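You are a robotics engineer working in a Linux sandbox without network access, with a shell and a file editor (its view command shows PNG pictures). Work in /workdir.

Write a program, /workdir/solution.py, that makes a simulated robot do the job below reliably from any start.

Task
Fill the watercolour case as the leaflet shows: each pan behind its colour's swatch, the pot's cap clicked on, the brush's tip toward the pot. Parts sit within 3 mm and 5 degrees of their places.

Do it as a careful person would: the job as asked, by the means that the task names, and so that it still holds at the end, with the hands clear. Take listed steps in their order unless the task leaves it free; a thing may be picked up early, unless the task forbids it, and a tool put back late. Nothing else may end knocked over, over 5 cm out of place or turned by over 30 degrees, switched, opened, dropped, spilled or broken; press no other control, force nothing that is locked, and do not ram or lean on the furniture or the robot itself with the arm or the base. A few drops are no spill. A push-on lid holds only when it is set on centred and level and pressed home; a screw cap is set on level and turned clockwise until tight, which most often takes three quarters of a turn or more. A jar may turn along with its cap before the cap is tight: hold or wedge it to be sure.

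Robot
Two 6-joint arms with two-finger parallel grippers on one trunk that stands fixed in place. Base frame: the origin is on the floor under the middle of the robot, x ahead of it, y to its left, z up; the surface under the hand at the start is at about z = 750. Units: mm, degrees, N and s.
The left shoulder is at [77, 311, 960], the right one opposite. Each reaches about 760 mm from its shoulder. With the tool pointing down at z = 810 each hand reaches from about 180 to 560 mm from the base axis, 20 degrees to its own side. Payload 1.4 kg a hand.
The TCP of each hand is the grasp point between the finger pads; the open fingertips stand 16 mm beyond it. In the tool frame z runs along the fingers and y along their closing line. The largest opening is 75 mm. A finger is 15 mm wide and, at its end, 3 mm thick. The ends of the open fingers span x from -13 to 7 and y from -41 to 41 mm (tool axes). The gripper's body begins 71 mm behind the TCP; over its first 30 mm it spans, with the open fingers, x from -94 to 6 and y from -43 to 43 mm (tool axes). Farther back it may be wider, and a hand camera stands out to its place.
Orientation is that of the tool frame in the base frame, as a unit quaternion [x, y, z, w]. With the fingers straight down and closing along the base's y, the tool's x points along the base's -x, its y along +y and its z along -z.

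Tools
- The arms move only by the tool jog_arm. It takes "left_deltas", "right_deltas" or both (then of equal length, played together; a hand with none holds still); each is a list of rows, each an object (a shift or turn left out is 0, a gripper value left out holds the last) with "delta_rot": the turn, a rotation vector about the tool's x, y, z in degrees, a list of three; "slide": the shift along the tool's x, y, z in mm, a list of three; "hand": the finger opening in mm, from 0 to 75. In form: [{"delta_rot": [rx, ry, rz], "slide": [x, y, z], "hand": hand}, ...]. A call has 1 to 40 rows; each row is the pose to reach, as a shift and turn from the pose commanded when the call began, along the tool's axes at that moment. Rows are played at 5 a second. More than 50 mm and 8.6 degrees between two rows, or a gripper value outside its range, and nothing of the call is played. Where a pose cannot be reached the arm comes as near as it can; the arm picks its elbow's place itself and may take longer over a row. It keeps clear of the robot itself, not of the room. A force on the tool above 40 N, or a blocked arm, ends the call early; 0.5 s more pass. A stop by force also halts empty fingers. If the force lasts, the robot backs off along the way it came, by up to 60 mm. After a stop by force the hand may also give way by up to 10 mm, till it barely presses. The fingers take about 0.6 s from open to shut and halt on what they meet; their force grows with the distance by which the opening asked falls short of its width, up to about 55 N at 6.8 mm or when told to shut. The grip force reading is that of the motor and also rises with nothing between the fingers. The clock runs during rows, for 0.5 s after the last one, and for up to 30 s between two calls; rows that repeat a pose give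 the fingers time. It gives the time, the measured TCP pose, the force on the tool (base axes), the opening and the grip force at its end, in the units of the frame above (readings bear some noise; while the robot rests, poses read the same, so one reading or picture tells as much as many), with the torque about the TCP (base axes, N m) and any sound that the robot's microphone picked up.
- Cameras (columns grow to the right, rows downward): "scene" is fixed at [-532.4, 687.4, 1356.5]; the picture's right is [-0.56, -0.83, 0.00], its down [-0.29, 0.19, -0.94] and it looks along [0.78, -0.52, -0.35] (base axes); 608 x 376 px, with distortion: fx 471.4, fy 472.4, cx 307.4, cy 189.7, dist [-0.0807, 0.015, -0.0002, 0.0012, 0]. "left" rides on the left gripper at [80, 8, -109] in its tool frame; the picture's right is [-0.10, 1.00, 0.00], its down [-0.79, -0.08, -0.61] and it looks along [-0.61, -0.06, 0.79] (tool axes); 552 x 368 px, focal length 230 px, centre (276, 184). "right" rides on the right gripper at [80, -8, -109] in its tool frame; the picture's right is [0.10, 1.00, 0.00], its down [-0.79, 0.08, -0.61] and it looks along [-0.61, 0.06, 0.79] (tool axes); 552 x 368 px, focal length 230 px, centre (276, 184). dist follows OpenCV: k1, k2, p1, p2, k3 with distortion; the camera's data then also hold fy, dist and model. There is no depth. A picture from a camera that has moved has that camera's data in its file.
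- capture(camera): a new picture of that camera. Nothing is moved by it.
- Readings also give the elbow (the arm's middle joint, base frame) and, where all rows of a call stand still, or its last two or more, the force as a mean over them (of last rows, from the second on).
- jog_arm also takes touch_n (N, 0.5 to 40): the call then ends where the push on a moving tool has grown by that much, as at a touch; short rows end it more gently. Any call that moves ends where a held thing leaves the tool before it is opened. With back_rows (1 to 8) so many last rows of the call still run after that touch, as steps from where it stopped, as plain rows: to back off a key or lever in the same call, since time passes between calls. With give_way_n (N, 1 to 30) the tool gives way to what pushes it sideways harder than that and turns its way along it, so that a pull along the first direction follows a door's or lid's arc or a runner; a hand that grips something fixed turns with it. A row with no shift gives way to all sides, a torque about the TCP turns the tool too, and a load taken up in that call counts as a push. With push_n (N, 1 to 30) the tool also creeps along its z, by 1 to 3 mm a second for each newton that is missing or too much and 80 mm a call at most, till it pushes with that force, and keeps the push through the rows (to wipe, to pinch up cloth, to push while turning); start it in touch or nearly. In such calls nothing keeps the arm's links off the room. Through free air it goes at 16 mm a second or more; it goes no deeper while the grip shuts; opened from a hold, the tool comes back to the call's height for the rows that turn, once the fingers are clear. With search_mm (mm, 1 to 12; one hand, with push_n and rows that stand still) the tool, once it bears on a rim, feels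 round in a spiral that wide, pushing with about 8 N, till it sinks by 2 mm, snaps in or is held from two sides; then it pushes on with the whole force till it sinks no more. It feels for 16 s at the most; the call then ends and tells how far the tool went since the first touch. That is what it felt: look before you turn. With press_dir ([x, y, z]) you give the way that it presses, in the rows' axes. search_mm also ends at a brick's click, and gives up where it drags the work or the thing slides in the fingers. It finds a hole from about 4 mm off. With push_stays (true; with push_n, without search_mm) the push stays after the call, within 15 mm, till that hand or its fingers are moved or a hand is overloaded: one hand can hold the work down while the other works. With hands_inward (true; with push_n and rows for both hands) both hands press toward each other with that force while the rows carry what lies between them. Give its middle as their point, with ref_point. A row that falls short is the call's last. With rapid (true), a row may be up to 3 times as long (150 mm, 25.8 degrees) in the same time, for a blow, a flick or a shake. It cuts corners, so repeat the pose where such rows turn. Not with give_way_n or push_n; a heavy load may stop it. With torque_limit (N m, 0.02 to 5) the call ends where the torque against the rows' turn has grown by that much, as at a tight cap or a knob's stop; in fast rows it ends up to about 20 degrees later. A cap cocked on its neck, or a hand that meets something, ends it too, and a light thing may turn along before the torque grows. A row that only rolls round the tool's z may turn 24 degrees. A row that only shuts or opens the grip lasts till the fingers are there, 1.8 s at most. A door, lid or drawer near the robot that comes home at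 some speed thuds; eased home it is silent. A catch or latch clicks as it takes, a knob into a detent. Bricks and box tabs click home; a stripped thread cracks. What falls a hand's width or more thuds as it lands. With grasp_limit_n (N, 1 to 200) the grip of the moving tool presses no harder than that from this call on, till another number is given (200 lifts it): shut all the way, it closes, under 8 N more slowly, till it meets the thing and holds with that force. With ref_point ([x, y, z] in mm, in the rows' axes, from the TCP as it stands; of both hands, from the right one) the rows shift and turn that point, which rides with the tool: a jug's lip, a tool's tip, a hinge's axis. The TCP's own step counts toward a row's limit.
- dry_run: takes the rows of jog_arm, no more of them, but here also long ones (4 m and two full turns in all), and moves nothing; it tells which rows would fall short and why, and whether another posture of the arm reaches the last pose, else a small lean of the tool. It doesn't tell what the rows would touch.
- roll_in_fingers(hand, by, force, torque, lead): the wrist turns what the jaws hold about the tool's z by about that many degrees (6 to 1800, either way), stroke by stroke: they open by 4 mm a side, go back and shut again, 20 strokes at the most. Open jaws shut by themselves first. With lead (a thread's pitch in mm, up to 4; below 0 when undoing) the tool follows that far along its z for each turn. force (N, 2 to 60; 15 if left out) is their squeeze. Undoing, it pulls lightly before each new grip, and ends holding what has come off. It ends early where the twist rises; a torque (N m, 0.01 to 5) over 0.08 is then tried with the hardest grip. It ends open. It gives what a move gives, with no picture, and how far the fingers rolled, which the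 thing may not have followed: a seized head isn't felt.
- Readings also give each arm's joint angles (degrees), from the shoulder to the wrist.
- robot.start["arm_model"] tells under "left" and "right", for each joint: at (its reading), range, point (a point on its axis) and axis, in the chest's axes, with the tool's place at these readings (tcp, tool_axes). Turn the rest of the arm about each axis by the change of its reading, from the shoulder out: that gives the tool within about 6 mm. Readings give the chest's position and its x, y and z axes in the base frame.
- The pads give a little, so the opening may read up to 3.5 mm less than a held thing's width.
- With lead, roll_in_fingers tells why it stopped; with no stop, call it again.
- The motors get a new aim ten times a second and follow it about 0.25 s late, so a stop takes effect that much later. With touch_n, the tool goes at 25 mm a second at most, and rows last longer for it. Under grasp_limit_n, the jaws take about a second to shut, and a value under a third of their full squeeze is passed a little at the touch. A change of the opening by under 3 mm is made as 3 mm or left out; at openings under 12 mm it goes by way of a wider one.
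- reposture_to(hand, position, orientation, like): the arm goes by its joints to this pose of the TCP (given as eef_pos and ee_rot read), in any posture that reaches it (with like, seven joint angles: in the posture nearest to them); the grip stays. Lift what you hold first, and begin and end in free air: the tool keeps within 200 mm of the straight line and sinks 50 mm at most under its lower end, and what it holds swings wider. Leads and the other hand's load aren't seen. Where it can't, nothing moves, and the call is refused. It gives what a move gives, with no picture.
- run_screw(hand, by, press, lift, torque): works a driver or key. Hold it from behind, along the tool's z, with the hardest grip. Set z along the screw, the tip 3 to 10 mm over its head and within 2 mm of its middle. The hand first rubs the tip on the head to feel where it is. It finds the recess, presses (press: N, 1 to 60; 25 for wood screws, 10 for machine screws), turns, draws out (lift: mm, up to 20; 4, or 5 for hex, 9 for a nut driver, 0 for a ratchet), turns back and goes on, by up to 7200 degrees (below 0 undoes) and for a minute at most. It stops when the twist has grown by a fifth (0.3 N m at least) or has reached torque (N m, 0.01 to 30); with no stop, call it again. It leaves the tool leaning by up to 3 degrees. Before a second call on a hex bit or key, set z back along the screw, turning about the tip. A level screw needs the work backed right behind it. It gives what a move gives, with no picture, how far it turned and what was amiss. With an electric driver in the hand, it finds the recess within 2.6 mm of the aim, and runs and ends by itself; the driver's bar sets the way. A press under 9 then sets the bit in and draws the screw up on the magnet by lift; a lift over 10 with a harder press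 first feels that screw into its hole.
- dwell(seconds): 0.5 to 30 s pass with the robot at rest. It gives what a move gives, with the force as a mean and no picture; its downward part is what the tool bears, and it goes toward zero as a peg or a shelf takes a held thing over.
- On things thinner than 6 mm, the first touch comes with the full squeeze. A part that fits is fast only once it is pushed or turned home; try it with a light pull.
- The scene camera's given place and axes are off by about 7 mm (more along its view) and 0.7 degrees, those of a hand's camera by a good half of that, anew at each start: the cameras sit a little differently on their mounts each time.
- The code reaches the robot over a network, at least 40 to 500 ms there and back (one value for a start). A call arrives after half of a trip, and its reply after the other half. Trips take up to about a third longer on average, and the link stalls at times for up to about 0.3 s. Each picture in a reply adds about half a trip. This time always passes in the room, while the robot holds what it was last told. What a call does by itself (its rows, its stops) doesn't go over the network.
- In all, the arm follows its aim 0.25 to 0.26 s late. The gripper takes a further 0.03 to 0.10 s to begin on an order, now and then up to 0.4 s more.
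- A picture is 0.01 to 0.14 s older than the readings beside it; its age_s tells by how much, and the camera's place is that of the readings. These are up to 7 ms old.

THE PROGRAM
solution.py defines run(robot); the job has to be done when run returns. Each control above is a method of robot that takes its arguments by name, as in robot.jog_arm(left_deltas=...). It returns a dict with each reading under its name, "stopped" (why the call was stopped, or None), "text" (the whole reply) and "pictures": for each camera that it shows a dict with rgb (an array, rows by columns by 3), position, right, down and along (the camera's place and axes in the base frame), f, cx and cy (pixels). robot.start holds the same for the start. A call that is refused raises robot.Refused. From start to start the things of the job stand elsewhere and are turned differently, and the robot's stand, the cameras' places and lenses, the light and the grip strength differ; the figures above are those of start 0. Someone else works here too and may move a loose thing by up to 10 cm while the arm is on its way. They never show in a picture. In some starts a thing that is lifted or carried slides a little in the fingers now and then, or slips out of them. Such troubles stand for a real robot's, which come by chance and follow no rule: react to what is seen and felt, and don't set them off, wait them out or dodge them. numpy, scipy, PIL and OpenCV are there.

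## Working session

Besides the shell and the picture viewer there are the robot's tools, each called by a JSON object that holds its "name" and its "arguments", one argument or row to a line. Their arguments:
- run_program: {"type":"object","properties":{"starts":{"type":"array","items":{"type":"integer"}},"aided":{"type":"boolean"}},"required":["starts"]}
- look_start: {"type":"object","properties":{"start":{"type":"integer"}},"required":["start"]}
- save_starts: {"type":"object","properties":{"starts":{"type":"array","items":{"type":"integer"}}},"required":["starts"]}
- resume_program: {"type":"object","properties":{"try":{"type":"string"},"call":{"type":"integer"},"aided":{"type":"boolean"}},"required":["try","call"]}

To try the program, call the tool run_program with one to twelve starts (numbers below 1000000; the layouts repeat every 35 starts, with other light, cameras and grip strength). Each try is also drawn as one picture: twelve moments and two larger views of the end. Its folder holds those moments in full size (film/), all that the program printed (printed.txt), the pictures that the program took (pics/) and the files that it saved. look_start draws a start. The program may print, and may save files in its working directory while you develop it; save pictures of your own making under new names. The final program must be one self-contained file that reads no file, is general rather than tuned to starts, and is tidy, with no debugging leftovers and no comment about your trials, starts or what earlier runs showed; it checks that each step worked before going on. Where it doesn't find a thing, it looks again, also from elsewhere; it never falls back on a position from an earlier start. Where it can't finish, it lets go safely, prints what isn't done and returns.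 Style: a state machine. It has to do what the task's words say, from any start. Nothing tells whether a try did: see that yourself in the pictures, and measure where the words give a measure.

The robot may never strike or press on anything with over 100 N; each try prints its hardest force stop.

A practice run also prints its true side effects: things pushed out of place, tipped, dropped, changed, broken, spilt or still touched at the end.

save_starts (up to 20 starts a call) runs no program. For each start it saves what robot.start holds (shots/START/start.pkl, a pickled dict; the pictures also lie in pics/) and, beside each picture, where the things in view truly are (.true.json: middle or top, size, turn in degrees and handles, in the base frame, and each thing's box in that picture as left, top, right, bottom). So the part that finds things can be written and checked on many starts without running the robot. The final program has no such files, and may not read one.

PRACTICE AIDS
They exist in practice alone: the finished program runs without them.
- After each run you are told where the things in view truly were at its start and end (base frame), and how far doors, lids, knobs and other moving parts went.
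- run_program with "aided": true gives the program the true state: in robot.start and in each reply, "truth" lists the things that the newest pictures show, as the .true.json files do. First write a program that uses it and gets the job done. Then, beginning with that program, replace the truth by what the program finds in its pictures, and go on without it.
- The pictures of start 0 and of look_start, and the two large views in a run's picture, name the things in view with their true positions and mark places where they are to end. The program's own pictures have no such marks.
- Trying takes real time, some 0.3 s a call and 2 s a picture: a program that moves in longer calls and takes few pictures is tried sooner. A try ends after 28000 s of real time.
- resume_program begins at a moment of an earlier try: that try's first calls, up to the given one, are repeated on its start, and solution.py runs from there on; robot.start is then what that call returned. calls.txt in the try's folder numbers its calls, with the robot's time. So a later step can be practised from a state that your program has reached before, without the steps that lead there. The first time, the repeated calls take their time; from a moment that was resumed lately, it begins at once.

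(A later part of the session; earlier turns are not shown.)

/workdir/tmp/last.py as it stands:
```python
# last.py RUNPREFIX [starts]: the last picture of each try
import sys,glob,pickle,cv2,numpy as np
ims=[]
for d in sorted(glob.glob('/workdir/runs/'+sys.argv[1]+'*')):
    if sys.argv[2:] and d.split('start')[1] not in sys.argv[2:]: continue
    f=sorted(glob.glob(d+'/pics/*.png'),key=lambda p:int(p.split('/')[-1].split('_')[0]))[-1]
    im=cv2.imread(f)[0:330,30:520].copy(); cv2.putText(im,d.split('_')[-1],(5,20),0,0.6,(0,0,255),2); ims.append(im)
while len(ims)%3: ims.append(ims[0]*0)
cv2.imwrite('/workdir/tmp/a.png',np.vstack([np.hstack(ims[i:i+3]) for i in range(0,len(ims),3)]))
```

{"name": "run_program", "arguments": {
  "starts": [561,577,582,584,585,586,587,588,589,590,591,592],
  "aided": false
}}

```text
start 561: the program ran to its end; ended at 792 s after 508 calls; force stops 0; side effects: none; picture: runs/044_start561/film.png
truly, at the start (base frame, mm): yellow paint pan middle [570.0, -195.0, 769.0], turned -93.0 degrees; beige paint pan middle [490.0, 262.0, 769.0], turned -89.0 degrees; orange paint pan middle [493.0, -348.0, 769.0], turned 13.0 degrees; red paint pan middle [570.0, 329.0, 769.0], turned -83.0 degrees; pink paint pan middle [490.0, 195.0, 769.0], turned -100.0 degrees; purple paint pan middle [570.0, -262.0, 769.0], turned -82.0 degrees; blue paint pan middle [570.0, 262.0, 769.0], turned -94.0 degrees; teal paint pan middle [570.0, -329.0, 769.0], turned -92.0 degrees; green paint pan middle [490.0, -195.0, 769.0], turned -88.0 degrees; brown paint pan middle [570.0, 195.0, 769.0], turned -84.0 degrees; grey paint pan middle [490.0, -262.0, 769.0], turned -98.0 degrees; black paint pan middle [490.0, 329.0, 769.0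], turned -99.0 degrees; water pot middle [660.0, -215.0, 782.0], turned -90.0 degrees; mop brush middle [670.0, 257.0, 778.0], turned 54.0 degrees; pot cap middle [660.0, -300.0, 767.0], turned -90.0 degrees; blue t-shirt middle [442.0, 791.0, 760.0], its own corners (two of the hem, then the upper outer ends) [[242.0, 942.0, 752.0], [265.0, 630.0, 752.0], [555.0, 579.0, 754.0], [539.0, 964.0, 751.0]], the middle of its top edge [550.0, 791.0, 752.0], 56% lying open
truly, at the end (base frame, mm): yellow paint pan middle [594.0, 113.0, 777.0], turned -90.0 degrees; beige paint pan middle [595.0, 81.0, 777.0], turned -90.0 degrees; orange paint pan middle [594.0, 49.0, 777.0], turned -90.0 degrees; red paint pan middle [594.0, 17.0, 777.0], turned -90.0 degrees; pink paint pan middle [594.0, -15.0, 777.0], turned -90.0 degrees; purple paint pan middle [594.0, -48.0, 777.0], turned -90.0 degrees; blue paint pan middle [524.0, 113.0, 777.0], turned -90.0 degrees; teal paint pan middle [525.0, 81.0, 777.0], turned -90.0 degrees; green paint pan middle [525.0, 49.0, 777.0], turned -90.0 degrees; brown paint pan middle [525.0, 17.0, 777.0], turned -90.0 degrees; grey paint pan middle [524.0, -15.0, 777.0], turned -90.0 degrees; black paint pan middle [524.0, -47.0, 777.0], turned -90.0 degrees; water pot middle [596.0, -101.0, 790.0], turned -117.0 degrees; mop brush middle [640.0, -9.0, 786.0], turned 0.0 degrees; pot cap middle [596.0, -101.0, 811.0], turned -74.0 degrees
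pick: the part is not where it was
The case is filled.

start 577: the program ran to its end; ended at 805 s after 533 calls; force stops 0; side effects: none; picture: runs/044_start577/film.png
truly, at the start (base frame, mm): yellow paint pan middle [570.0, -195.0, 769.0], turned -93.0 degrees; beige paint pan middle [480.0, 258.0, 769.0], turned -165.0 degrees; orange paint pan middle [490.0, -329.0, 769.0], turned -87.0 degrees; red paint pan middle [561.0, 330.0, 769.0], turned -159.0 degrees; pink paint pan middle [490.0, 195.0, 769.0], turned -100.0 degrees; purple paint pan middle [570.0, -262.0, 769.0], turned -82.0 degrees; blue paint pan middle [577.0, 269.0, 769.0], turned 148.0 degrees; teal paint pan middle [570.0, -329.0, 769.0], turned -92.0 degrees; green paint pan middle [490.0, -195.0, 769.0], turned -88.0 degrees; brown paint pan middle [570.0, 195.0, 769.0], turned -84.0 degrees; grey paint pan middle [490.0, -262.0, 769.0], turned -98.0 degrees; black paint pan middle [490.0, 329.0, 769.0], turned -99.0 degrees; water pot middle [666.0, -222.0, 782.0], turned 177.0 degrees; mop brush middle [670.0, 257.0, 778.0], turned 55.0 degrees; pot cap middle [660.0, -300.0, 767.0], turned -90.0 degrees; blue t-shirt middle [442.0, 791.0, 760.0], its own corners (two of the hem, then the upper outer ends) [[242.0, 942.0, 752.0], [265.0, 630.0, 752.0], [554.0, 579.0, 754.0], [539.0, 964.0, 751.0]], the middle of its top edge [550.0, 792.0, 752.0], 56% lying open
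truly, at the end (base frame, mm): yellow paint pan middle [595.0, 113.0, 777.0], turned -90.0 degrees; beige paint pan middle [595.0, 81.0, 777.0], turned -90.0 degrees; orange paint pan middle [595.0, 49.0, 777.0], turned -90.0 degrees; red paint pan middle [595.0, 17.0, 777.0], turned -90.0 degrees; pink paint pan middle [594.0, -15.0, 777.0], turned -90.0 degrees; purple paint pan middle [594.0, -47.0, 777.0], turned -90.0 degrees; blue paint pan middle [525.0, 113.0, 777.0], turned 90.0 degrees; teal paint pan middle [525.0, 81.0, 777.0], turned -90.0 degrees; green paint pan middle [525.0, 49.0, 777.0], turned -90.0 degrees; brown paint pan middle [525.0, 17.0, 777.0], turned -90.0 degrees; grey paint pan middle [525.0, -15.0, 777.0], turned -90.0 degrees; black paint pan middle [524.0, -48.0, 777.0], turned -90.0 degrees; water pot middle [597.0, -101.0, 790.0], turned 167.0 degrees; mop brush middle [640.0, -9.0, 786.0], turned 0.0 degrees; pot cap middle [597.0, -101.0, 811.0], turned -92.0 degrees
The case is filled.

start 582: the program ran to its end; ended at 794 s after 508 calls; force stops 0; side effects: none; picture: runs/044_start582/film.png
truly, at the start (base frame, mm): yellow paint pan middle [570.0, -245.0, 769.0], turned -93.0 degrees; beige paint pan middle [490.0, 212.0, 769.0], turned -89.0 degrees; orange paint pan middle [488.0, -364.0, 769.0], turned -55.0 degrees; red paint pan middle [570.0, 279.0, 769.0], turned -83.0 degrees; pink paint pan middle [490.0, 145.0, 769.0], turned -100.0 degrees; purple paint pan middle [570.0, -312.0, 769.0], turned -82.0 degrees; blue paint pan middle [575.0, 224.0, 769.0], turned -116.0 degrees; teal paint pan middle [570.0, -379.0, 769.0], turned -92.0 degrees; green paint pan middle [497.0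, -225.0, 769.0], turned -81.0 degrees; brown paint pan middle [570.0, 145.0, 769.0], turned -84.0 degrees; grey paint pan middle [490.0, -312.0, 769.0], turned -98.0 degrees; black paint pan middle [490.0, 279.0, 769.0], turned -99.0 degrees; water pot middle [660.0, -265.0, 782.0], turned -90.0 degrees; mop brush middle [670.0, 207.0, 778.0], turned 53.0 degrees; pot cap middle [660.0, -350.0, 767.0], turned -90.0 degrees; blue t-shirt middle [442.0, 741.0, 760.0], its own corners (two of the hem, then the upper outer ends) [[242.0, 892.0, 752.0], [265.0, 580.0, 752.0], [555.0, 529.0, 754.0], [539.0, 914.0, 751.0]], the middle of its top edge [550.0, 741.0, 752.0], 56% lying open
truly, at the end (base frame, mm): yellow paint pan middle [595.0, 63.0, 777.0], turned -90.0 degrees; beige paint pan middle [595.0, 31.0, 777.0], turned -90.0 degrees; orange paint pan middle [595.0, -1.0, 777.0], turned -90.0 degrees; red paint pan middle [594.0, -33.0, 777.0], turned -90.0 degrees; pink paint pan middle [595.0, -65.0, 777.0], turned -90.0 degrees; purple paint pan middle [594.0, -98.0, 777.0], turned -90.0 degrees; blue paint pan middle [525.0, 63.0, 777.0], turned -90.0 degrees; teal paint pan middle [525.0, 31.0, 777.0], turned -90.0 degrees; green paint pan middle [525.0, -1.0, 777.0], turned -90.0 degrees; brown paint pan middle [525.0, -33.0, 777.0], turned -90.0 degrees; grey paint pan middle [525.0, -65.0, 777.0], turned -90.0 degrees; black paint pan middle [524.0, -98.0, 777.0], turned -90.0 degrees; water pot middle [596.0, -151.0, 790.0], turned -84.0 degrees; mop brush middle [640.0, -57.0, 786.0], turned 0.0 degrees; pot cap middle [596.0, -151.0, 811.0], turned -39.0 degrees
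The case is filled.

start 584: the program ran to its end; ended at 693 s after 467 calls; force stops 0; side effects: none; picture: runs/044_start584/film.png
truly, at the start (base frame, mm): yellow paint pan middle [504.0, -178.0, 769.0], turned 179.0 degrees; beige paint pan middle [440.0, 262.0, 769.0], turned -89.0 degrees; orange paint pan middle [440.0, -329.0, 769.0], turned -87.0 degrees; red paint pan middle [520.0, 329.0, 769.0], turned -83.0 degrees; pink paint pan middle [440.0, 195.0, 769.0], turned -100.0 degrees; purple paint pan middle [520.0, -262.0, 769.0], turned -82.0 degrees; blue paint pan middle [520.0, 262.0, 769.0], turned -94.0 degrees; teal paint pan middle [520.0, -329.0, 769.0], turned -92.0 degrees; green paint pan middle [440.0, -195.0, 769.0], turned -88.0 degrees; brown paint pan middle [520.0, 195.0, 769.0], turned -84.0 degrees; grey paint pan middle [440.0, -262.0, 769.0], turned -98.0 degrees; black paint pan middle [440.0, 329.0, 769.0], turned -99.0 degrees; water pot middle [598.0, -207.0, 782.0], turned -39.0 degrees; mop brush middle [620.0, 257.0, 778.0], turned 55.0 degrees; pot cap middle [610.0, -300.0, 767.0], turned -90.0 degrees; blue t-shirt middle [392.0, 791.0, 760.0], its own corners (two of the hem, then the upper outer ends) [[192.0, 942.0, 752.0], [215.0, 630.0, 752.0], [504.0, 579.0, 754.0], [489.0, 964.0, 751.0]], the middle of its top edge [500.0, 792.0, 752.0], 56% lying open
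truly, at the end (base frame, mm): yellow paint pan middle [544.0, 113.0, 777.0], turned -90.0 degrees; beige paint pan middle [544.0, 81.0, 777.0], turned -90.0 degrees; orange paint pan middle [544.0, 49.0, 777.0], turned -90.0 degrees; red paint pan middle [544.0, 17.0, 777.0], turned -90.0 degrees; pink paint pan middle [544.0, -15.0, 777.0], turned -90.0 degrees; purple paint pan middle [544.0, -47.0, 777.0], turned -90.0 degrees; blue paint pan middle [474.0, 113.0, 777.0], turned -90.0 degrees; teal paint pan middle [474.0, 81.0, 777.0], turned -90.0 degrees; green paint pan middle [474.0, 49.0, 777.0], turned -90.0 degrees; brown paint pan middle [474.0, 17.0, 777.0], turned -90.0 degrees; grey paint pan middle [474.0, -15.0, 777.0], turned -90.0 degrees; black paint pan middle [474.0, -47.0, 777.0], turned -90.0 degrees; water pot middle [547.0, -101.0, 790.0], turned -60.0 degrees; mop brush middle [590.0, -9.0, 786.0], turned 0.0 degrees; pot cap middle [547.0, -101.0, 811.0], turned -65.0 degrees
pick: the part is not where it was
The case is filled.

start 585: the program ran to its end; ended at 876 s after 549 calls; force stops 0; side effects: none; picture: runs/044_start585/film.png
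truly, at the start (base frame, mm): yellow paint pan middle [570.0, -195.0, 769.0], turned -93.0 degrees; beige paint pan middle [490.0, 262.0, 769.0], turned -89.0 degrees; orange paint pan middle [490.0, -329.0, 769.0], turned -87.0 degrees; red paint pan middle [570.0, 329.0, 769.0], turned -83.0 degrees; pink paint pan middle [490.0, 195.0, 769.0], turned -100.0 degrees; purple paint pan middle [555.0, -247.0, 769.0], turned -155.0 degrees; blue paint pan middle [570.0, 262.0, 769.0], turned -94.0 degrees; teal paint pan middle [570.0, -329.0, 769.0], turned -92.0 degrees; green paint pan middle [490.0, -195.0, 769.0], turned -88.0 degrees; brown paint pan middle [570.0, 195.0, 769.0], turned -84.0 degrees; grey paint pan middle [490.0, -262.0, 769.0], turned -98.0 degrees; black paint pan middle [490.0, 329.0, 769.0], turned -99.0 degrees; water pot middle [673.0, -198.0, 782.0], turned 135.0 degrees; mop brush middle [670.0, 257.0, 778.0], turned 55.0 degrees; pot cap middle [660.0, -300.0, 767.0], turned -90.0 degrees; blue t-shirt middle [442.0, 791.0, 760.0], its own corners (two of the hem, then the upper outer ends) [[242.0, 942.0, 752.0], [265.0, 630.0, 752.0], [555.0, 579.0, 754.0], [539.0, 964.0, 751.0]], the middle of its top edge [550.0, 791.0, 752.0], 56% lying open
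truly, at the end (base frame, mm): yellow paint pan middle [595.0, 113.0, 777.0], turned -90.0 degrees; beige paint pan middle [595.0, 81.0, 777.0], turned -90.0 degrees; orange paint pan middle [595.0, 49.0, 777.0], turned -90.0 degrees; red paint pan middle [594.0, 17.0, 777.0], turned -90.0 degrees; pink paint pan middle [595.0, -15.0, 777.0], turned -90.0 degrees; purple paint pan middle [595.0, -48.0, 777.0], turned -90.0 degrees; blue paint pan middle [525.0, 113.0, 777.0], turned -90.0 degrees; teal paint pan middle [525.0, 81.0, 777.0], turned -90.0 degrees; green paint pan middle [525.0, 49.0, 777.0], turned -90.0 degrees; brown paint pan middle [525.0, 17.0, 777.0], turned -90.0 degrees; grey paint pan middle [525.0, -15.0, 777.0], turned -90.0 degrees; black paint pan middle [524.0, -47.0, 777.0], turned -90.0 degrees; water pot middle [596.0, -101.0, 790.0], turned 126.0 degrees; mop brush middle [640.0, -9.0, 786.0], turned 0.0 degrees; pot cap middle [596.0, -101.0, 811.0], turned -103.0 degrees
pick: the part is not where it was
put: the part has slipped in the fingers
The case is filled.

start 586: the program ran to its end; ended at 722 s after 475 calls; force stops 0; side effects: none; picture: runs/044_start586/film.png
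truly, at the start (base frame, mm): yellow paint pan middle [504.0, -181.0, 769.0], turned 158.0 degrees; beige paint pan middle [444.0, 270.0, 769.0], turned -38.0 degrees; orange paint pan middle [440.0, -329.0, 769.0], turned -87.0 degrees; red paint pan middle [520.0, 329.0, 769.0], turned -83.0 degrees; pink paint pan middle [440.0, 195.0, 769.0], turned -100.0 degrees; purple paint pan middle [519.0, -246.0, 769.0], turned 126.0 degrees; blue paint pan middle [520.0, 262.0, 769.0], turned -94.0 degrees; teal paint pan middle [520.0, -329.0, 769.0], turned -92.0 degrees; green paint pan middle [440.0, -195.0, 769.0], turned -88.0 degrees; brown paint pan middle [501.0, 193.0, 769.0], turned 86.0 degrees; grey paint pan middle [440.0, -262.0, 769.0], turned -98.0 degrees; black paint pan middle [440.0, 329.0, 769.0], turned -99.0 degrees; water pot middle [600.0, -215.0, 782.0], turned -130.0 degrees; mop brush middle [620.0, 257.0, 778.0], turned 55.0 degrees; pot cap middle [610.0, -300.0, 767.0], turned -90.0 degrees; blue t-shirt middle [392.0, 791.0, 760.0], its own corners (two of the hem, then the upper outer ends) [[192.0, 942.0, 752.0], [215.0, 630.0, 752.0], [505.0, 579.0, 754.0], [489.0, 964.0, 751.0]], the middle of its top edge [500.0, 791.0, 752.0], 56% lying open
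truly, at the end (base frame, mm): yellow paint pan middle [544.0, 113.0, 777.0], turned 90.0 degrees; beige paint pan middle [544.0, 81.0, 777.0], turned -90.0 degrees; orange paint pan middle [544.0, 49.0, 777.0], turned -90.0 degrees; red paint pan middle [544.0, 17.0, 777.0], turned -90.0 degrees; pink paint pan middle [544.0, -15.0, 777.0], turned -90.0 degrees; purple paint pan middle [544.0, -47.0, 777.0], turned 90.0 degrees; blue paint pan middle [475.0, 113.0, 777.0], turned -90.0 degrees; teal paint pan middle [474.0, 81.0, 777.0], turned -90.0 degrees; green paint pan middle [474.0, 49.0, 777.0], turned -90.0 degrees; brown paint pan middle [474.0, 17.0, 777.0], turned 90.0 degrees; grey paint pan middle [474.0, -15.0, 777.0], turned -90.0 degrees; black paint pan middle [474.0, -47.0, 777.0], turned -90.0 degrees; water pot middle [546.0, -101.0, 790.0], turned -135.0 degrees; mop brush middle [590.0, -8.0, 786.0], turned 0.0 degrees; pot cap middle [546.0, -101.0, 811.0], turned -16.0 degrees
The case is filled.

start 587: the program ran to its end; ended at 980 s after 590 calls; force stops 0; side effects: none; picture: runs/044_start587/film.png
truly, at the start (base frame, mm): yellow paint pan middle [570.0, -295.0, 769.0], turned -93.0 degrees; beige paint pan middle [490.0, 162.0, 769.0], turned -89.0 degrees; orange paint pan middle [502.0, -435.0, 769.0], turned -81.0 degrees; red paint pan middle [553.0, 233.0, 769.0], turned 135.0 degrees; pink paint pan middle [490.0, 95.0, 769.0], turned -100.0 degrees; purple paint pan middle [570.0, -362.0, 769.0], turned -82.0 degrees; blue paint pan middle [558.0, 157.0, 769.0], turned -17.0 degrees; teal paint pan middle [570.0, -429.0, 769.0], turned -92.0 degrees; green paint pan middle [490.0,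 -295.0, 769.0], turned -88.0 degrees; brown paint pan middle [570.0, 95.0, 769.0], turned -84.0 degrees; grey paint pan middle [490.0, -362.0, 769.0], turned -98.0 degrees; black paint pan middle [490.0, 229.0, 769.0], turned -99.0 degrees; water pot middle [660.0, -315.0, 782.0], turned -90.0 degrees; mop brush middle [670.0, 157.0, 778.0], turned 54.0 degrees; pot cap middle [660.0, -400.0, 767.0], turned -90.0 degrees; blue t-shirt middle [442.0, 691.0, 760.0], its own corners (two of the hem, then the upper outer ends) [[242.0, 842.0, 752.0], [265.0, 530.0, 752.0], [555.0, 479.0, 754.0], [539.0, 864.0, 751.0]], the middle of its top edge [550.0, 691.0, 752.0], 56% lying open
truly, at the end (base frame, mm): yellow paint pan middle [594.0, 13.0, 777.0], turned -90.0 degrees; beige paint pan middle [594.0, -19.0, 777.0], turned -90.0 degrees; orange paint pan middle [594.0, -51.0, 777.0], turned -90.0 degrees; red paint pan middle [594.0, -83.0, 777.0], turned 90.0 degrees; pink paint pan middle [594.0, -115.0, 777.0], turned -90.0 degrees; purple paint pan middle [594.0, -148.0, 777.0], turned -90.0 degrees; blue paint pan middle [524.0, 13.0, 777.0], turned -90.0 degrees; teal paint pan middle [524.0, -19.0, 777.0], turned -90.0 degrees; green paint pan middle [524.0, -51.0, 777.0], turned -90.0 degrees; brown paint pan middle [524.0, -83.0, 777.0], turned -90.0 degrees; grey paint pan middle [524.0, -115.0, 777.0], turned -90.0 degrees; black paint pan middle [524.0, -147.0, 777.0], turned -90.0 degrees; water pot middle [597.0, -201.0, 790.0], turned -86.0 degrees; mop brush middle [640.0, -110.0, 786.0], turned 0.0 degrees; pot cap middle [597.0, -201.0, 811.0], turned -37.0 degrees; blue t-shirt middle [442.0, 691.0, 760.0], its own corners (two of the hem, then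 the upper outer ends) [[242.0, 842.0, 752.0], [265.0, 530.0, 752.0], [555.0, 479.0, 754.0], [539.0, 864.0, 751.0]], the middle of its top edge [550.0, 691.0, 752.0], 56% lying open
The case is filled.

start 588: the program ran to its end; ended at 934 s after 480 calls; force stops 0; side effects: none; picture: runs/044_start588/film.png
truly, at the start (base frame, mm): yellow paint pan middle [520.0, -295.0, 769.0], turned -93.0 degrees; beige paint pan middle [440.0, 162.0, 769.0], turned -89.0 degrees; orange paint pan middle [440.0, -429.0, 769.0], turned -87.0 degrees; red paint pan middle [520.0, 229.0, 769.0], turned -83.0 degrees; pink paint pan middle [440.0, 95.0, 769.0], turned -100.0 degrees; purple paint pan middle [520.0, -362.0, 769.0], turned -82.0 degrees; blue paint pan middle [502.0, 174.0, 769.0], turned -103.0 degrees; teal paint pan middle [520.0, -429.0, 769.0], turned -92.0 degrees; green paint pan middle [429.0, -298.0, 769.0], turned -63.0 degrees; brown paint pan middle [520.0, 95.0, 769.0], turned -84.0 degrees; grey paint pan middle [440.0, -362.0, 769.0], turned -98.0 degrees; black paint pan middle [440.0, 229.0, 769.0], turned -99.0 degrees; water pot middle [610.0, -297.0, 782.0], turned -113.0 degrees; mop brush middle [620.0, 157.0, 778.0], turned 55.0 degrees; pot cap middle [600.0, -386.0, 767.0], turned 24.0 degrees; blue t-shirt middle [392.0, 691.0, 760.0], its own corners (two of the hem, then the upper outer ends) [[192.0, 842.0, 752.0], [215.0, 530.0, 752.0], [505.0, 479.0, 754.0], [489.0, 864.0, 751.0]], the middle of its top edge [500.0, 691.0, 752.0], 56% lying open
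truly, at the end (base frame, mm): yellow paint pan middle [545.0, 13.0, 777.0], turned -90.0 degrees; beige paint pan middle [545.0, -19.0, 777.0], turned -90.0 degrees; orange paint pan middle [545.0, -51.0, 777.0], turned -90.0 degrees; red paint pan middle [545.0, -83.0, 777.0], turned -90.0 degrees; pink paint pan middle [544.0, -115.0, 777.0], turned -90.0 degrees; purple paint pan middle [544.0, -148.0, 777.0], turned -90.0 degrees; blue paint pan middle [474.0, 13.0, 777.0], turned -90.0 degrees; teal paint pan middle [475.0, -19.0, 777.0], turned -90.0 degrees; green paint pan middle [475.0, -51.0, 777.0], turned -90.0 degrees; brown paint pan middle [474.0, -83.0, 777.0], turned -90.0 degrees; grey paint pan middle [474.0, -115.0, 777.0], turned -90.0 degrees; black paint pan middle [474.0, -148.0, 777.0], turned -90.0 degrees; water pot middle [546.0, -201.0, 790.0], turned -118.0 degrees; mop brush middle [590.0, -108.0, 786.0], turned 0.0 degrees; pot cap middle [546.0, -201.0, 811.0], turned 21.0 degrees; blue t-shirt middle [392.0, 691.0, 760.0], its own corners (two of the hem, then the upper outer ends) [[192.0, 842.0, 752.0], [215.0, 530.0, 752.0], [505.0, 479.0, 754.0], [489.0, 864.0, 751.0]], the middle of its top edge [500.0, 691.0, 752.0], 56% lying open
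The case is filled.

start 589: the program ran to its end; ended at 679 s after 434 calls; force stops 0; side effects: none; picture: runs/044_start589/film.png
truly, at the start (base frame, mm): yellow paint pan middle [520.0, -245.0, 769.0], turned -93.0 degrees; beige paint pan middle [440.0, 212.0, 769.0], turned -89.0 degrees; orange paint pan middle [440.0, -379.0, 769.0], turned -87.0 degrees; red paint pan middle [520.0, 279.0, 769.0], turned -83.0 degrees; pink paint pan middle [459.0, 137.0, 769.0], turned -149.0 degrees; purple paint pan middle [520.0, -312.0, 769.0], turned -82.0 degrees; blue paint pan middle [506.0, 216.0, 769.0], turned -9.0 degrees; teal paint pan middle [520.0, -379.0, 769.0], turned -92.0 degrees; green paint pan middle [440.0, -245.0, 769.0], turned -88.0 degrees; brown paint pan middle [520.0, 145.0, 769.0], turned -84.0 degrees; grey paint pan middle [440.0, -312.0, 769.0], turned -98.0 degrees; black paint pan middle [440.0, 279.0, 769.0], turned -99.0 degrees; water pot middle [610.0, -265.0, 782.0], turned -90.0 degrees; mop brush middle [620.0, 207.0, 778.0], turned 54.0 degrees; pot cap middle [610.0, -350.0, 767.0], turned -90.0 degrees; blue t-shirt middle [392.0, 741.0, 760.0], its own corners (two of the hem, then the upper outer ends) [[192.0, 892.0, 752.0], [215.0, 580.0, 752.0], [505.0, 529.0, 754.0], [489.0, 914.0, 751.0]], the middle of its top edge [500.0, 741.0, 752.0], 56% lying open
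truly, at the end (base frame, mm): yellow paint pan middle [545.0, 63.0, 777.0], turned -90.0 degrees; beige paint pan middle [545.0, 31.0, 777.0], turned -90.0 degrees; orange paint pan middle [545.0, -1.0, 777.0], turned -90.0 degrees; red paint pan middle [545.0, -33.0, 777.0], turned -90.0 degrees; pink paint pan middle [544.0, -65.0, 777.0], turned -90.0 degrees; purple paint pan middle [544.0, -97.0, 777.0], turned -90.0 degrees; blue paint pan middle [475.0, 63.0, 777.0], turned -90.0 degrees; teal paint pan middle [474.0, 31.0, 777.0], turned -90.0 degrees; green paint pan middle [475.0, -1.0, 777.0], turned -90.0 degrees; brown paint pan middle [475.0, -33.0, 777.0], turned -90.0 degrees; grey paint pan middle [475.0, -65.0, 777.0], turned -90.0 degrees; black paint pan middle [475.0, -97.0, 777.0], turned -90.0 degrees; water pot middle [547.0, -151.0, 790.0], turned -109.0 degrees; mop brush middle [590.0, -58.0, 786.0], turned 0.0 degrees; pot cap middle [547.0, -151.0, 811.0], turned -65.0 degrees; blue t-shirt middle [392.0, 741.0, 760.0], its own corners (two of the hem, then the upper outer ends) [[192.0, 892.0, 752.0], [215.0, 580.0, 752.0], [505.0, 529.0, 754.0], [489.0, 914.0, 751.0]], the middle of its top edge [500.0, 741.0, 752.0], 56% lying open
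The case is filled.

start 590: the program ran to its end; ended at 862 s after 482 calls; force stops 0; side effects: none; picture: runs/044_start590/film.png
truly, at the start (base frame, mm): yellow paint pan middle [520.0, -245.0, 769.0], turned -93.0 degrees; beige paint pan middle [440.0, 212.0, 769.0], turned -89.0 degrees; orange paint pan middle [440.0, -379.0, 769.0], turned -87.0 degrees; red paint pan middle [522.0, 295.0, 769.0], turned 117.0 degrees; pink paint pan middle [440.0, 145.0, 769.0], turned -100.0 degrees; purple paint pan middle [520.0, -312.0, 769.0], turned -82.0 degrees; blue paint pan middle [531.0, 224.0, 769.0], turned -149.0 degrees; teal paint pan middle [520.0, -379.0, 769.0], turned -92.0 degrees; green paint pan middle [457.0, -242.0, 769.0], turned -82.0 degrees; brown paint pan middle [520.0, 145.0, 769.0], turned -84.0 degrees; grey paint pan middle [440.0, -312.0, 769.0], turned -98.0 degrees; black paint pan middle [440.0, 279.0, 769.0], turned -99.0 degrees; water pot middle [610.0, -265.0, 782.0], turned -90.0 degrees; mop brush middle [620.0, 207.0, 778.0], turned 54.0 degrees; pot cap middle [610.0, -350.0, 767.0], turned -90.0 degrees; blue t-shirt middle [392.0, 741.0, 760.0], its own corners (two of the hem, then the upper outer ends) [[192.0, 892.0, 752.0], [215.0, 580.0, 752.0], [505.0, 529.0, 754.0], [489.0, 914.0, 751.0]], the middle of its top edge [500.0, 741.0, 752.0], 56% lying open
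truly, at the end (base frame, mm): yellow paint pan middle [544.0, 63.0, 777.0], turned -90.0 degrees; beige paint pan middle [544.0, 31.0, 777.0], turned -90.0 degrees; orange paint pan middle [544.0, -1.0, 777.0], turned -90.0 degrees; red paint pan middle [544.0, -33.0, 777.0], turned 90.0 degrees; pink paint pan middle [544.0, -65.0, 777.0], turned -90.0 degrees; purple paint pan middle [544.0, -97.0, 777.0], turned -90.0 degrees; blue paint pan middle [474.0, 63.0, 777.0], turned -90.0 degrees; teal paint pan middle [474.0, 31.0, 777.0], turned -90.0 degrees; green paint pan middle [474.0, -1.0, 777.0], turned -90.0 degrees; brown paint pan middle [474.0, -33.0, 777.0], turned -90.0 degrees; grey paint pan middle [474.0, -65.0, 777.0], turned -90.0 degrees; black paint pan middle [474.0, -98.0, 777.0], turned -90.0 degrees; water pot middle [546.0, -151.0, 790.0], turned -100.0 degrees; mop brush middle [590.0, -58.0, 786.0], turned 0.0 degrees; pot cap middle [546.0, -151.0, 811.0], turned -67.0 degrees; blue t-shirt middle [392.0, 741.0, 760.0], its own corners (two of the hem, then the upper outer ends) [[192.0, 892.0, 752.0], [215.0, 580.0, 752.0], [505.0, 529.0, 754.0], [489.0, 914.0, 751.0]], the middle of its top edge [500.0, 741.0, 752.0], 56% lying open
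The case is filled.

start 591: the program ran to its end; ended at 701 s after 461 calls; force stops 0; side effects: none; picture: runs/044_start591/film.png
truly, at the start (base frame, mm): yellow paint pan middle [520.0, -145.0, 769.0], turned -93.0 degrees; beige paint pan middle [441.0, 299.0, 769.0], turned -159.0 degrees; orange paint pan middle [459.0, -280.0, 769.0], turned -82.0 degrees; red paint pan middle [524.0, 365.0, 769.0], turned -162.0 degrees; pink paint pan middle [440.0, 245.0, 769.0], turned -100.0 degrees; purple paint pan middle [520.0, -212.0, 769.0], turned -82.0 degrees; blue paint pan middle [520.0, 312.0, 769.0], turned -94.0 degrees; teal paint pan middle [520.0, -279.0, 769.0], turned -92.0 degrees; green paint pan middle [456.0, -127.0, 769.0], turned 44.0 degrees; brown paint pan middle [520.0, 245.0, 769.0], turned -84.0 degrees; grey paint pan middle [440.0, -212.0, 769.0], turned -98.0 degrees; black paint pan middle [440.0, 379.0, 769.0], turned -99.0 degrees; water pot middle [603.0, -150.0, 782.0], turned 78.0 degrees; mop brush middle [620.0, 307.0, 778.0], turned 54.0 degrees; pot cap middle [610.0, -250.0, 767.0], turned -90.0 degrees; watercolour case middle [520.0, 50.0, 775.0], turned -90.0 degrees
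truly, at the end (base frame, mm): yellow paint pan middle [544.0, 163.0, 777.0], turned -90.0 degrees; beige paint pan middle [544.0, 131.0, 777.0], turned -90.0 degrees; orange paint pan middle [545.0, 99.0, 777.0], turned -90.0 degrees; red paint pan middle [545.0, 67.0, 777.0], turned 90.0 degrees; pink paint pan middle [544.0, 35.0, 777.0], turned -90.0 degrees; purple paint pan middle [544.0, 2.0, 777.0], turned -90.0 degrees; blue paint pan middle [474.0, 163.0, 777.0], turned -90.0 degrees; teal paint pan middle [474.0, 131.0, 777.0], turned -90.0 degrees; green paint pan middle [474.0, 99.0, 777.0], turned 90.0 degrees; brown paint pan middle [474.0, 67.0, 777.0], turned -90.0 degrees; grey paint pan middle [474.0, 35.0, 777.0], turned -90.0 degrees; black paint pan middle [474.0, 3.0, 777.0], turned -90.0 degrees; water pot middle [546.0, -51.0, 790.0], turned 61.0 degrees; mop brush middle [590.0, 42.0, 786.0], turned 0.0 degrees; pot cap middle [546.0, -51.0, 811.0], turned -58.0 degrees
pick: the part is not where it was
The case is filled.

start 592: the program ran to its end; ended at 747 s after 485 calls; force stops 0; side effects: none; picture: runs/044_start592/film.png
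truly, at the start (base frame, mm): yellow paint pan middle [516.0, -257.0, 769.0], turned -7.0 degrees; beige paint pan middle [440.0, 212.0, 769.0], turned -89.0 degrees; orange paint pan middle [440.0, -379.0, 769.0], turned -87.0 degrees; red paint pan middle [511.0, 289.0, 769.0], turned -126.0 degrees; pink paint pan middle [440.0, 145.0, 769.0], turned -100.0 degrees; purple paint pan middle [520.0, -312.0, 769.0], turned -82.0 degrees; blue paint pan middle [520.0, 212.0, 769.0], turned -94.0 degrees; teal paint pan middle [507.0, -386.0, 769.0], turned -78.0 degrees; green paint pan middle [440.0, -245.0, 769.0], turned -88.0 degrees; brown paint pan middle [520.0, 145.0, 769.0], turned -84.0 degrees; grey paint pan middle [440.0, -312.0, 769.0], turned -98.0 degrees; black paint pan middle [440.0, 279.0, 769.0], turned -99.0 degrees; water pot middle [610.0, -265.0, 782.0], turned -90.0 degrees; mop brush middle [620.0, 207.0, 778.0], turned 54.0 degrees; pot cap middle [610.0, -350.0, 767.0], turned -90.0 degrees; blue t-shirt middle [392.0, 741.0, 760.0], its own corners (two of the hem, then the upper outer ends) [[192.0, 892.0, 752.0], [215.0, 580.0, 752.0], [505.0, 529.0, 754.0], [489.0, 914.0, 751.0]], the middle of its top edge [500.0, 741.0, 752.0], 56% lying open
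truly, at the end (base frame, mm): yellow paint pan middle [544.0, 63.0, 777.0], turned 90.0 degrees; beige paint pan middle [544.0, 31.0, 777.0], turned -90.0 degrees; orange paint pan middle [544.0, -1.0, 777.0], turned -90.0 degrees; red paint pan middle [544.0, -33.0, 777.0], turned -90.0 degrees; pink paint pan middle [544.0, -65.0, 777.0], turned -90.0 degrees; purple paint pan middle [544.0, -97.0, 777.0], turned -90.0 degrees; blue paint pan middle [474.0, 63.0, 777.0], turned -90.0 degrees; teal paint pan middle [474.0, 31.0, 777.0], turned -90.0 degrees; green paint pan middle [474.0, -1.0, 777.0], turned -90.0 degrees; brown paint pan middle [474.0, -33.0, 777.0], turned -90.0 degrees; grey paint pan middle [474.0, -65.0, 777.0], turned -90.0 degrees; black paint pan middle [474.0, -97.0, 777.0], turned -90.0 degrees; water pot middle [546.0, -151.0, 790.0], turned -84.0 degrees; mop brush middle [590.0, -59.0, 786.0], turned 0.0 degrees; pot cap middle [546.0, -151.0, 811.0], turned -83.0 degrees; blue t-shirt middle [392.0, 741.0, 760.0], its own corners (two of the hem, then the upper outer ends) [[192.0, 892.0, 752.0], [215.0, 580.0, 752.0], [505.0, 529.0, 754.0], [489.0, 914.0, 751.0]], the middle of its top edge [500.0, 741.0, 752.0], 56% lying open
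set_aside: stopped in row 10 (right hand): the held thing left the tool; the commanded pose is now the measured one
The case is filled.
```

```bash
cd /workdir; OMP_NUM_THREADS=1 python tmp/last.py 044; cmp solution.py runs/044_start592/solution.py && echo "solution.py is the file that ran"; for s in runs/044*; do echo "$s $(grep -c 'left the tool' $s/printed.txt) $(grep -c slipped $s/printed.txt)"; done | awk '$2+$3>0'
```

```text
solution.py is the file that ran
runs/044_start585 0 1
runs/044_start592 1 0
```

View /workdir/tmp/a.png

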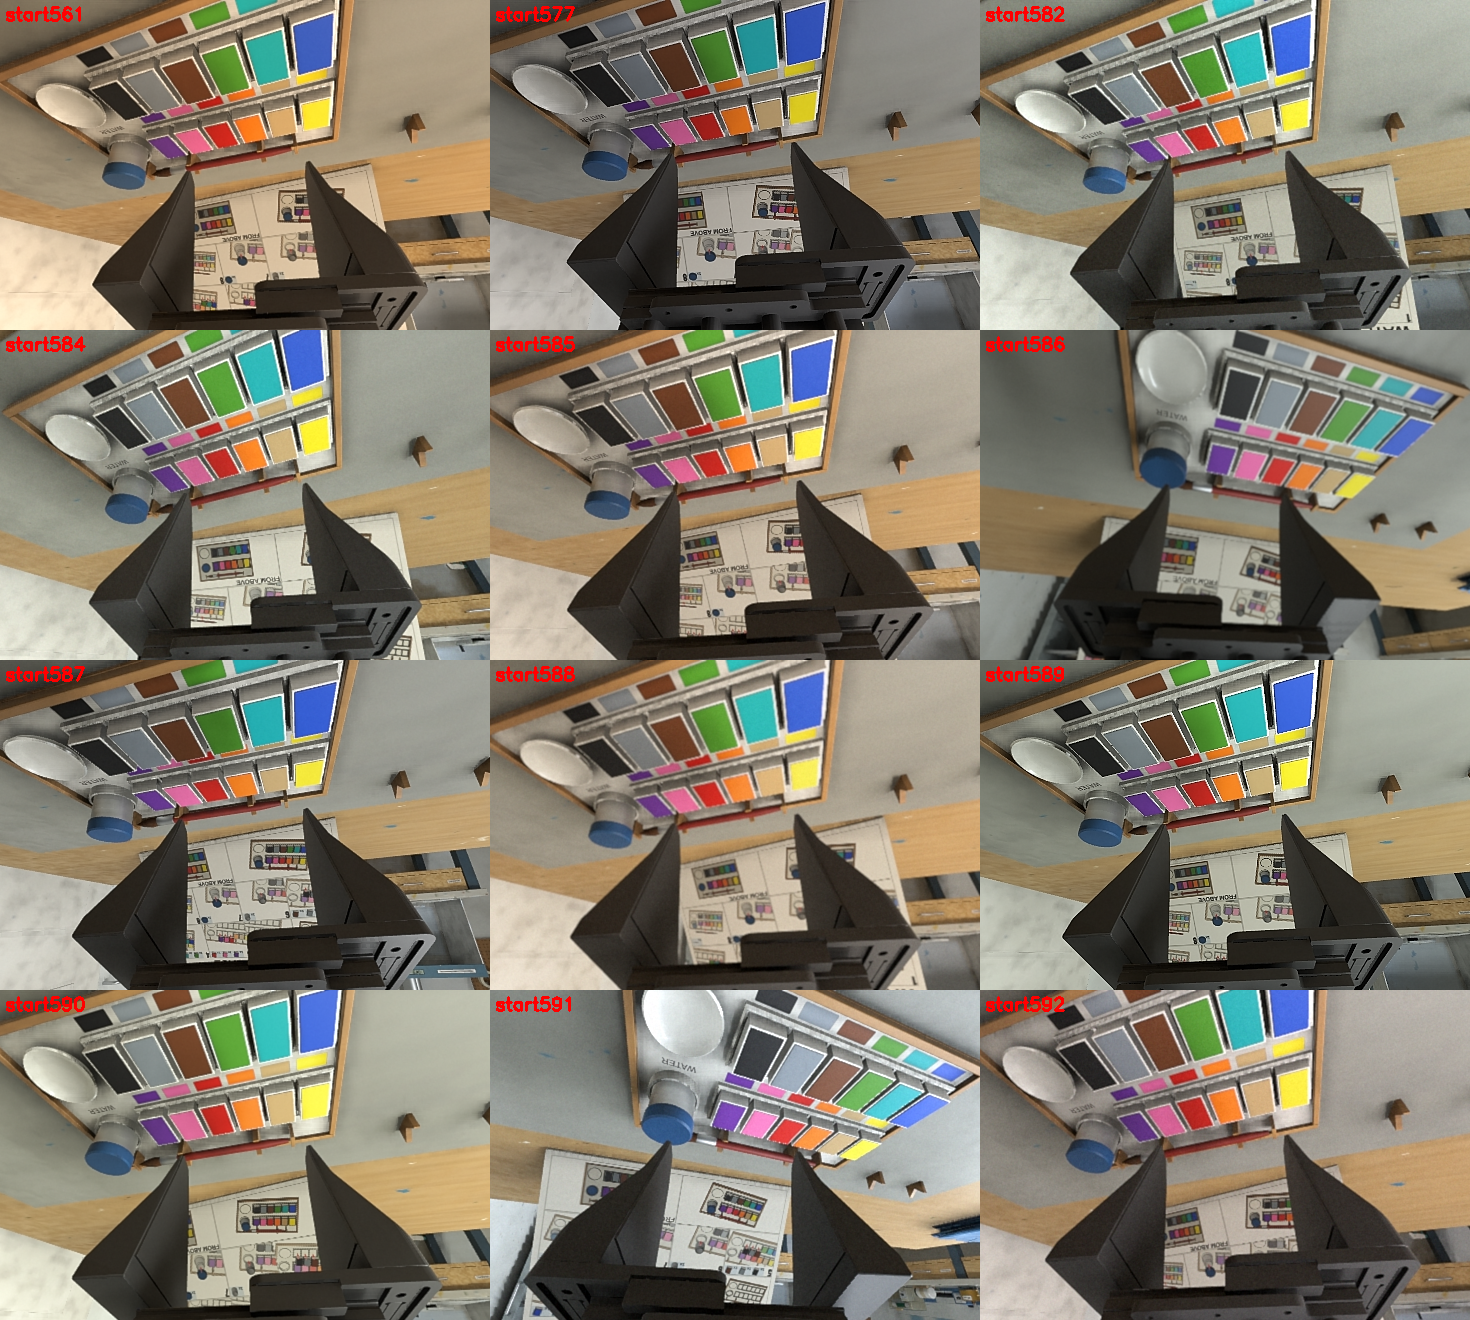

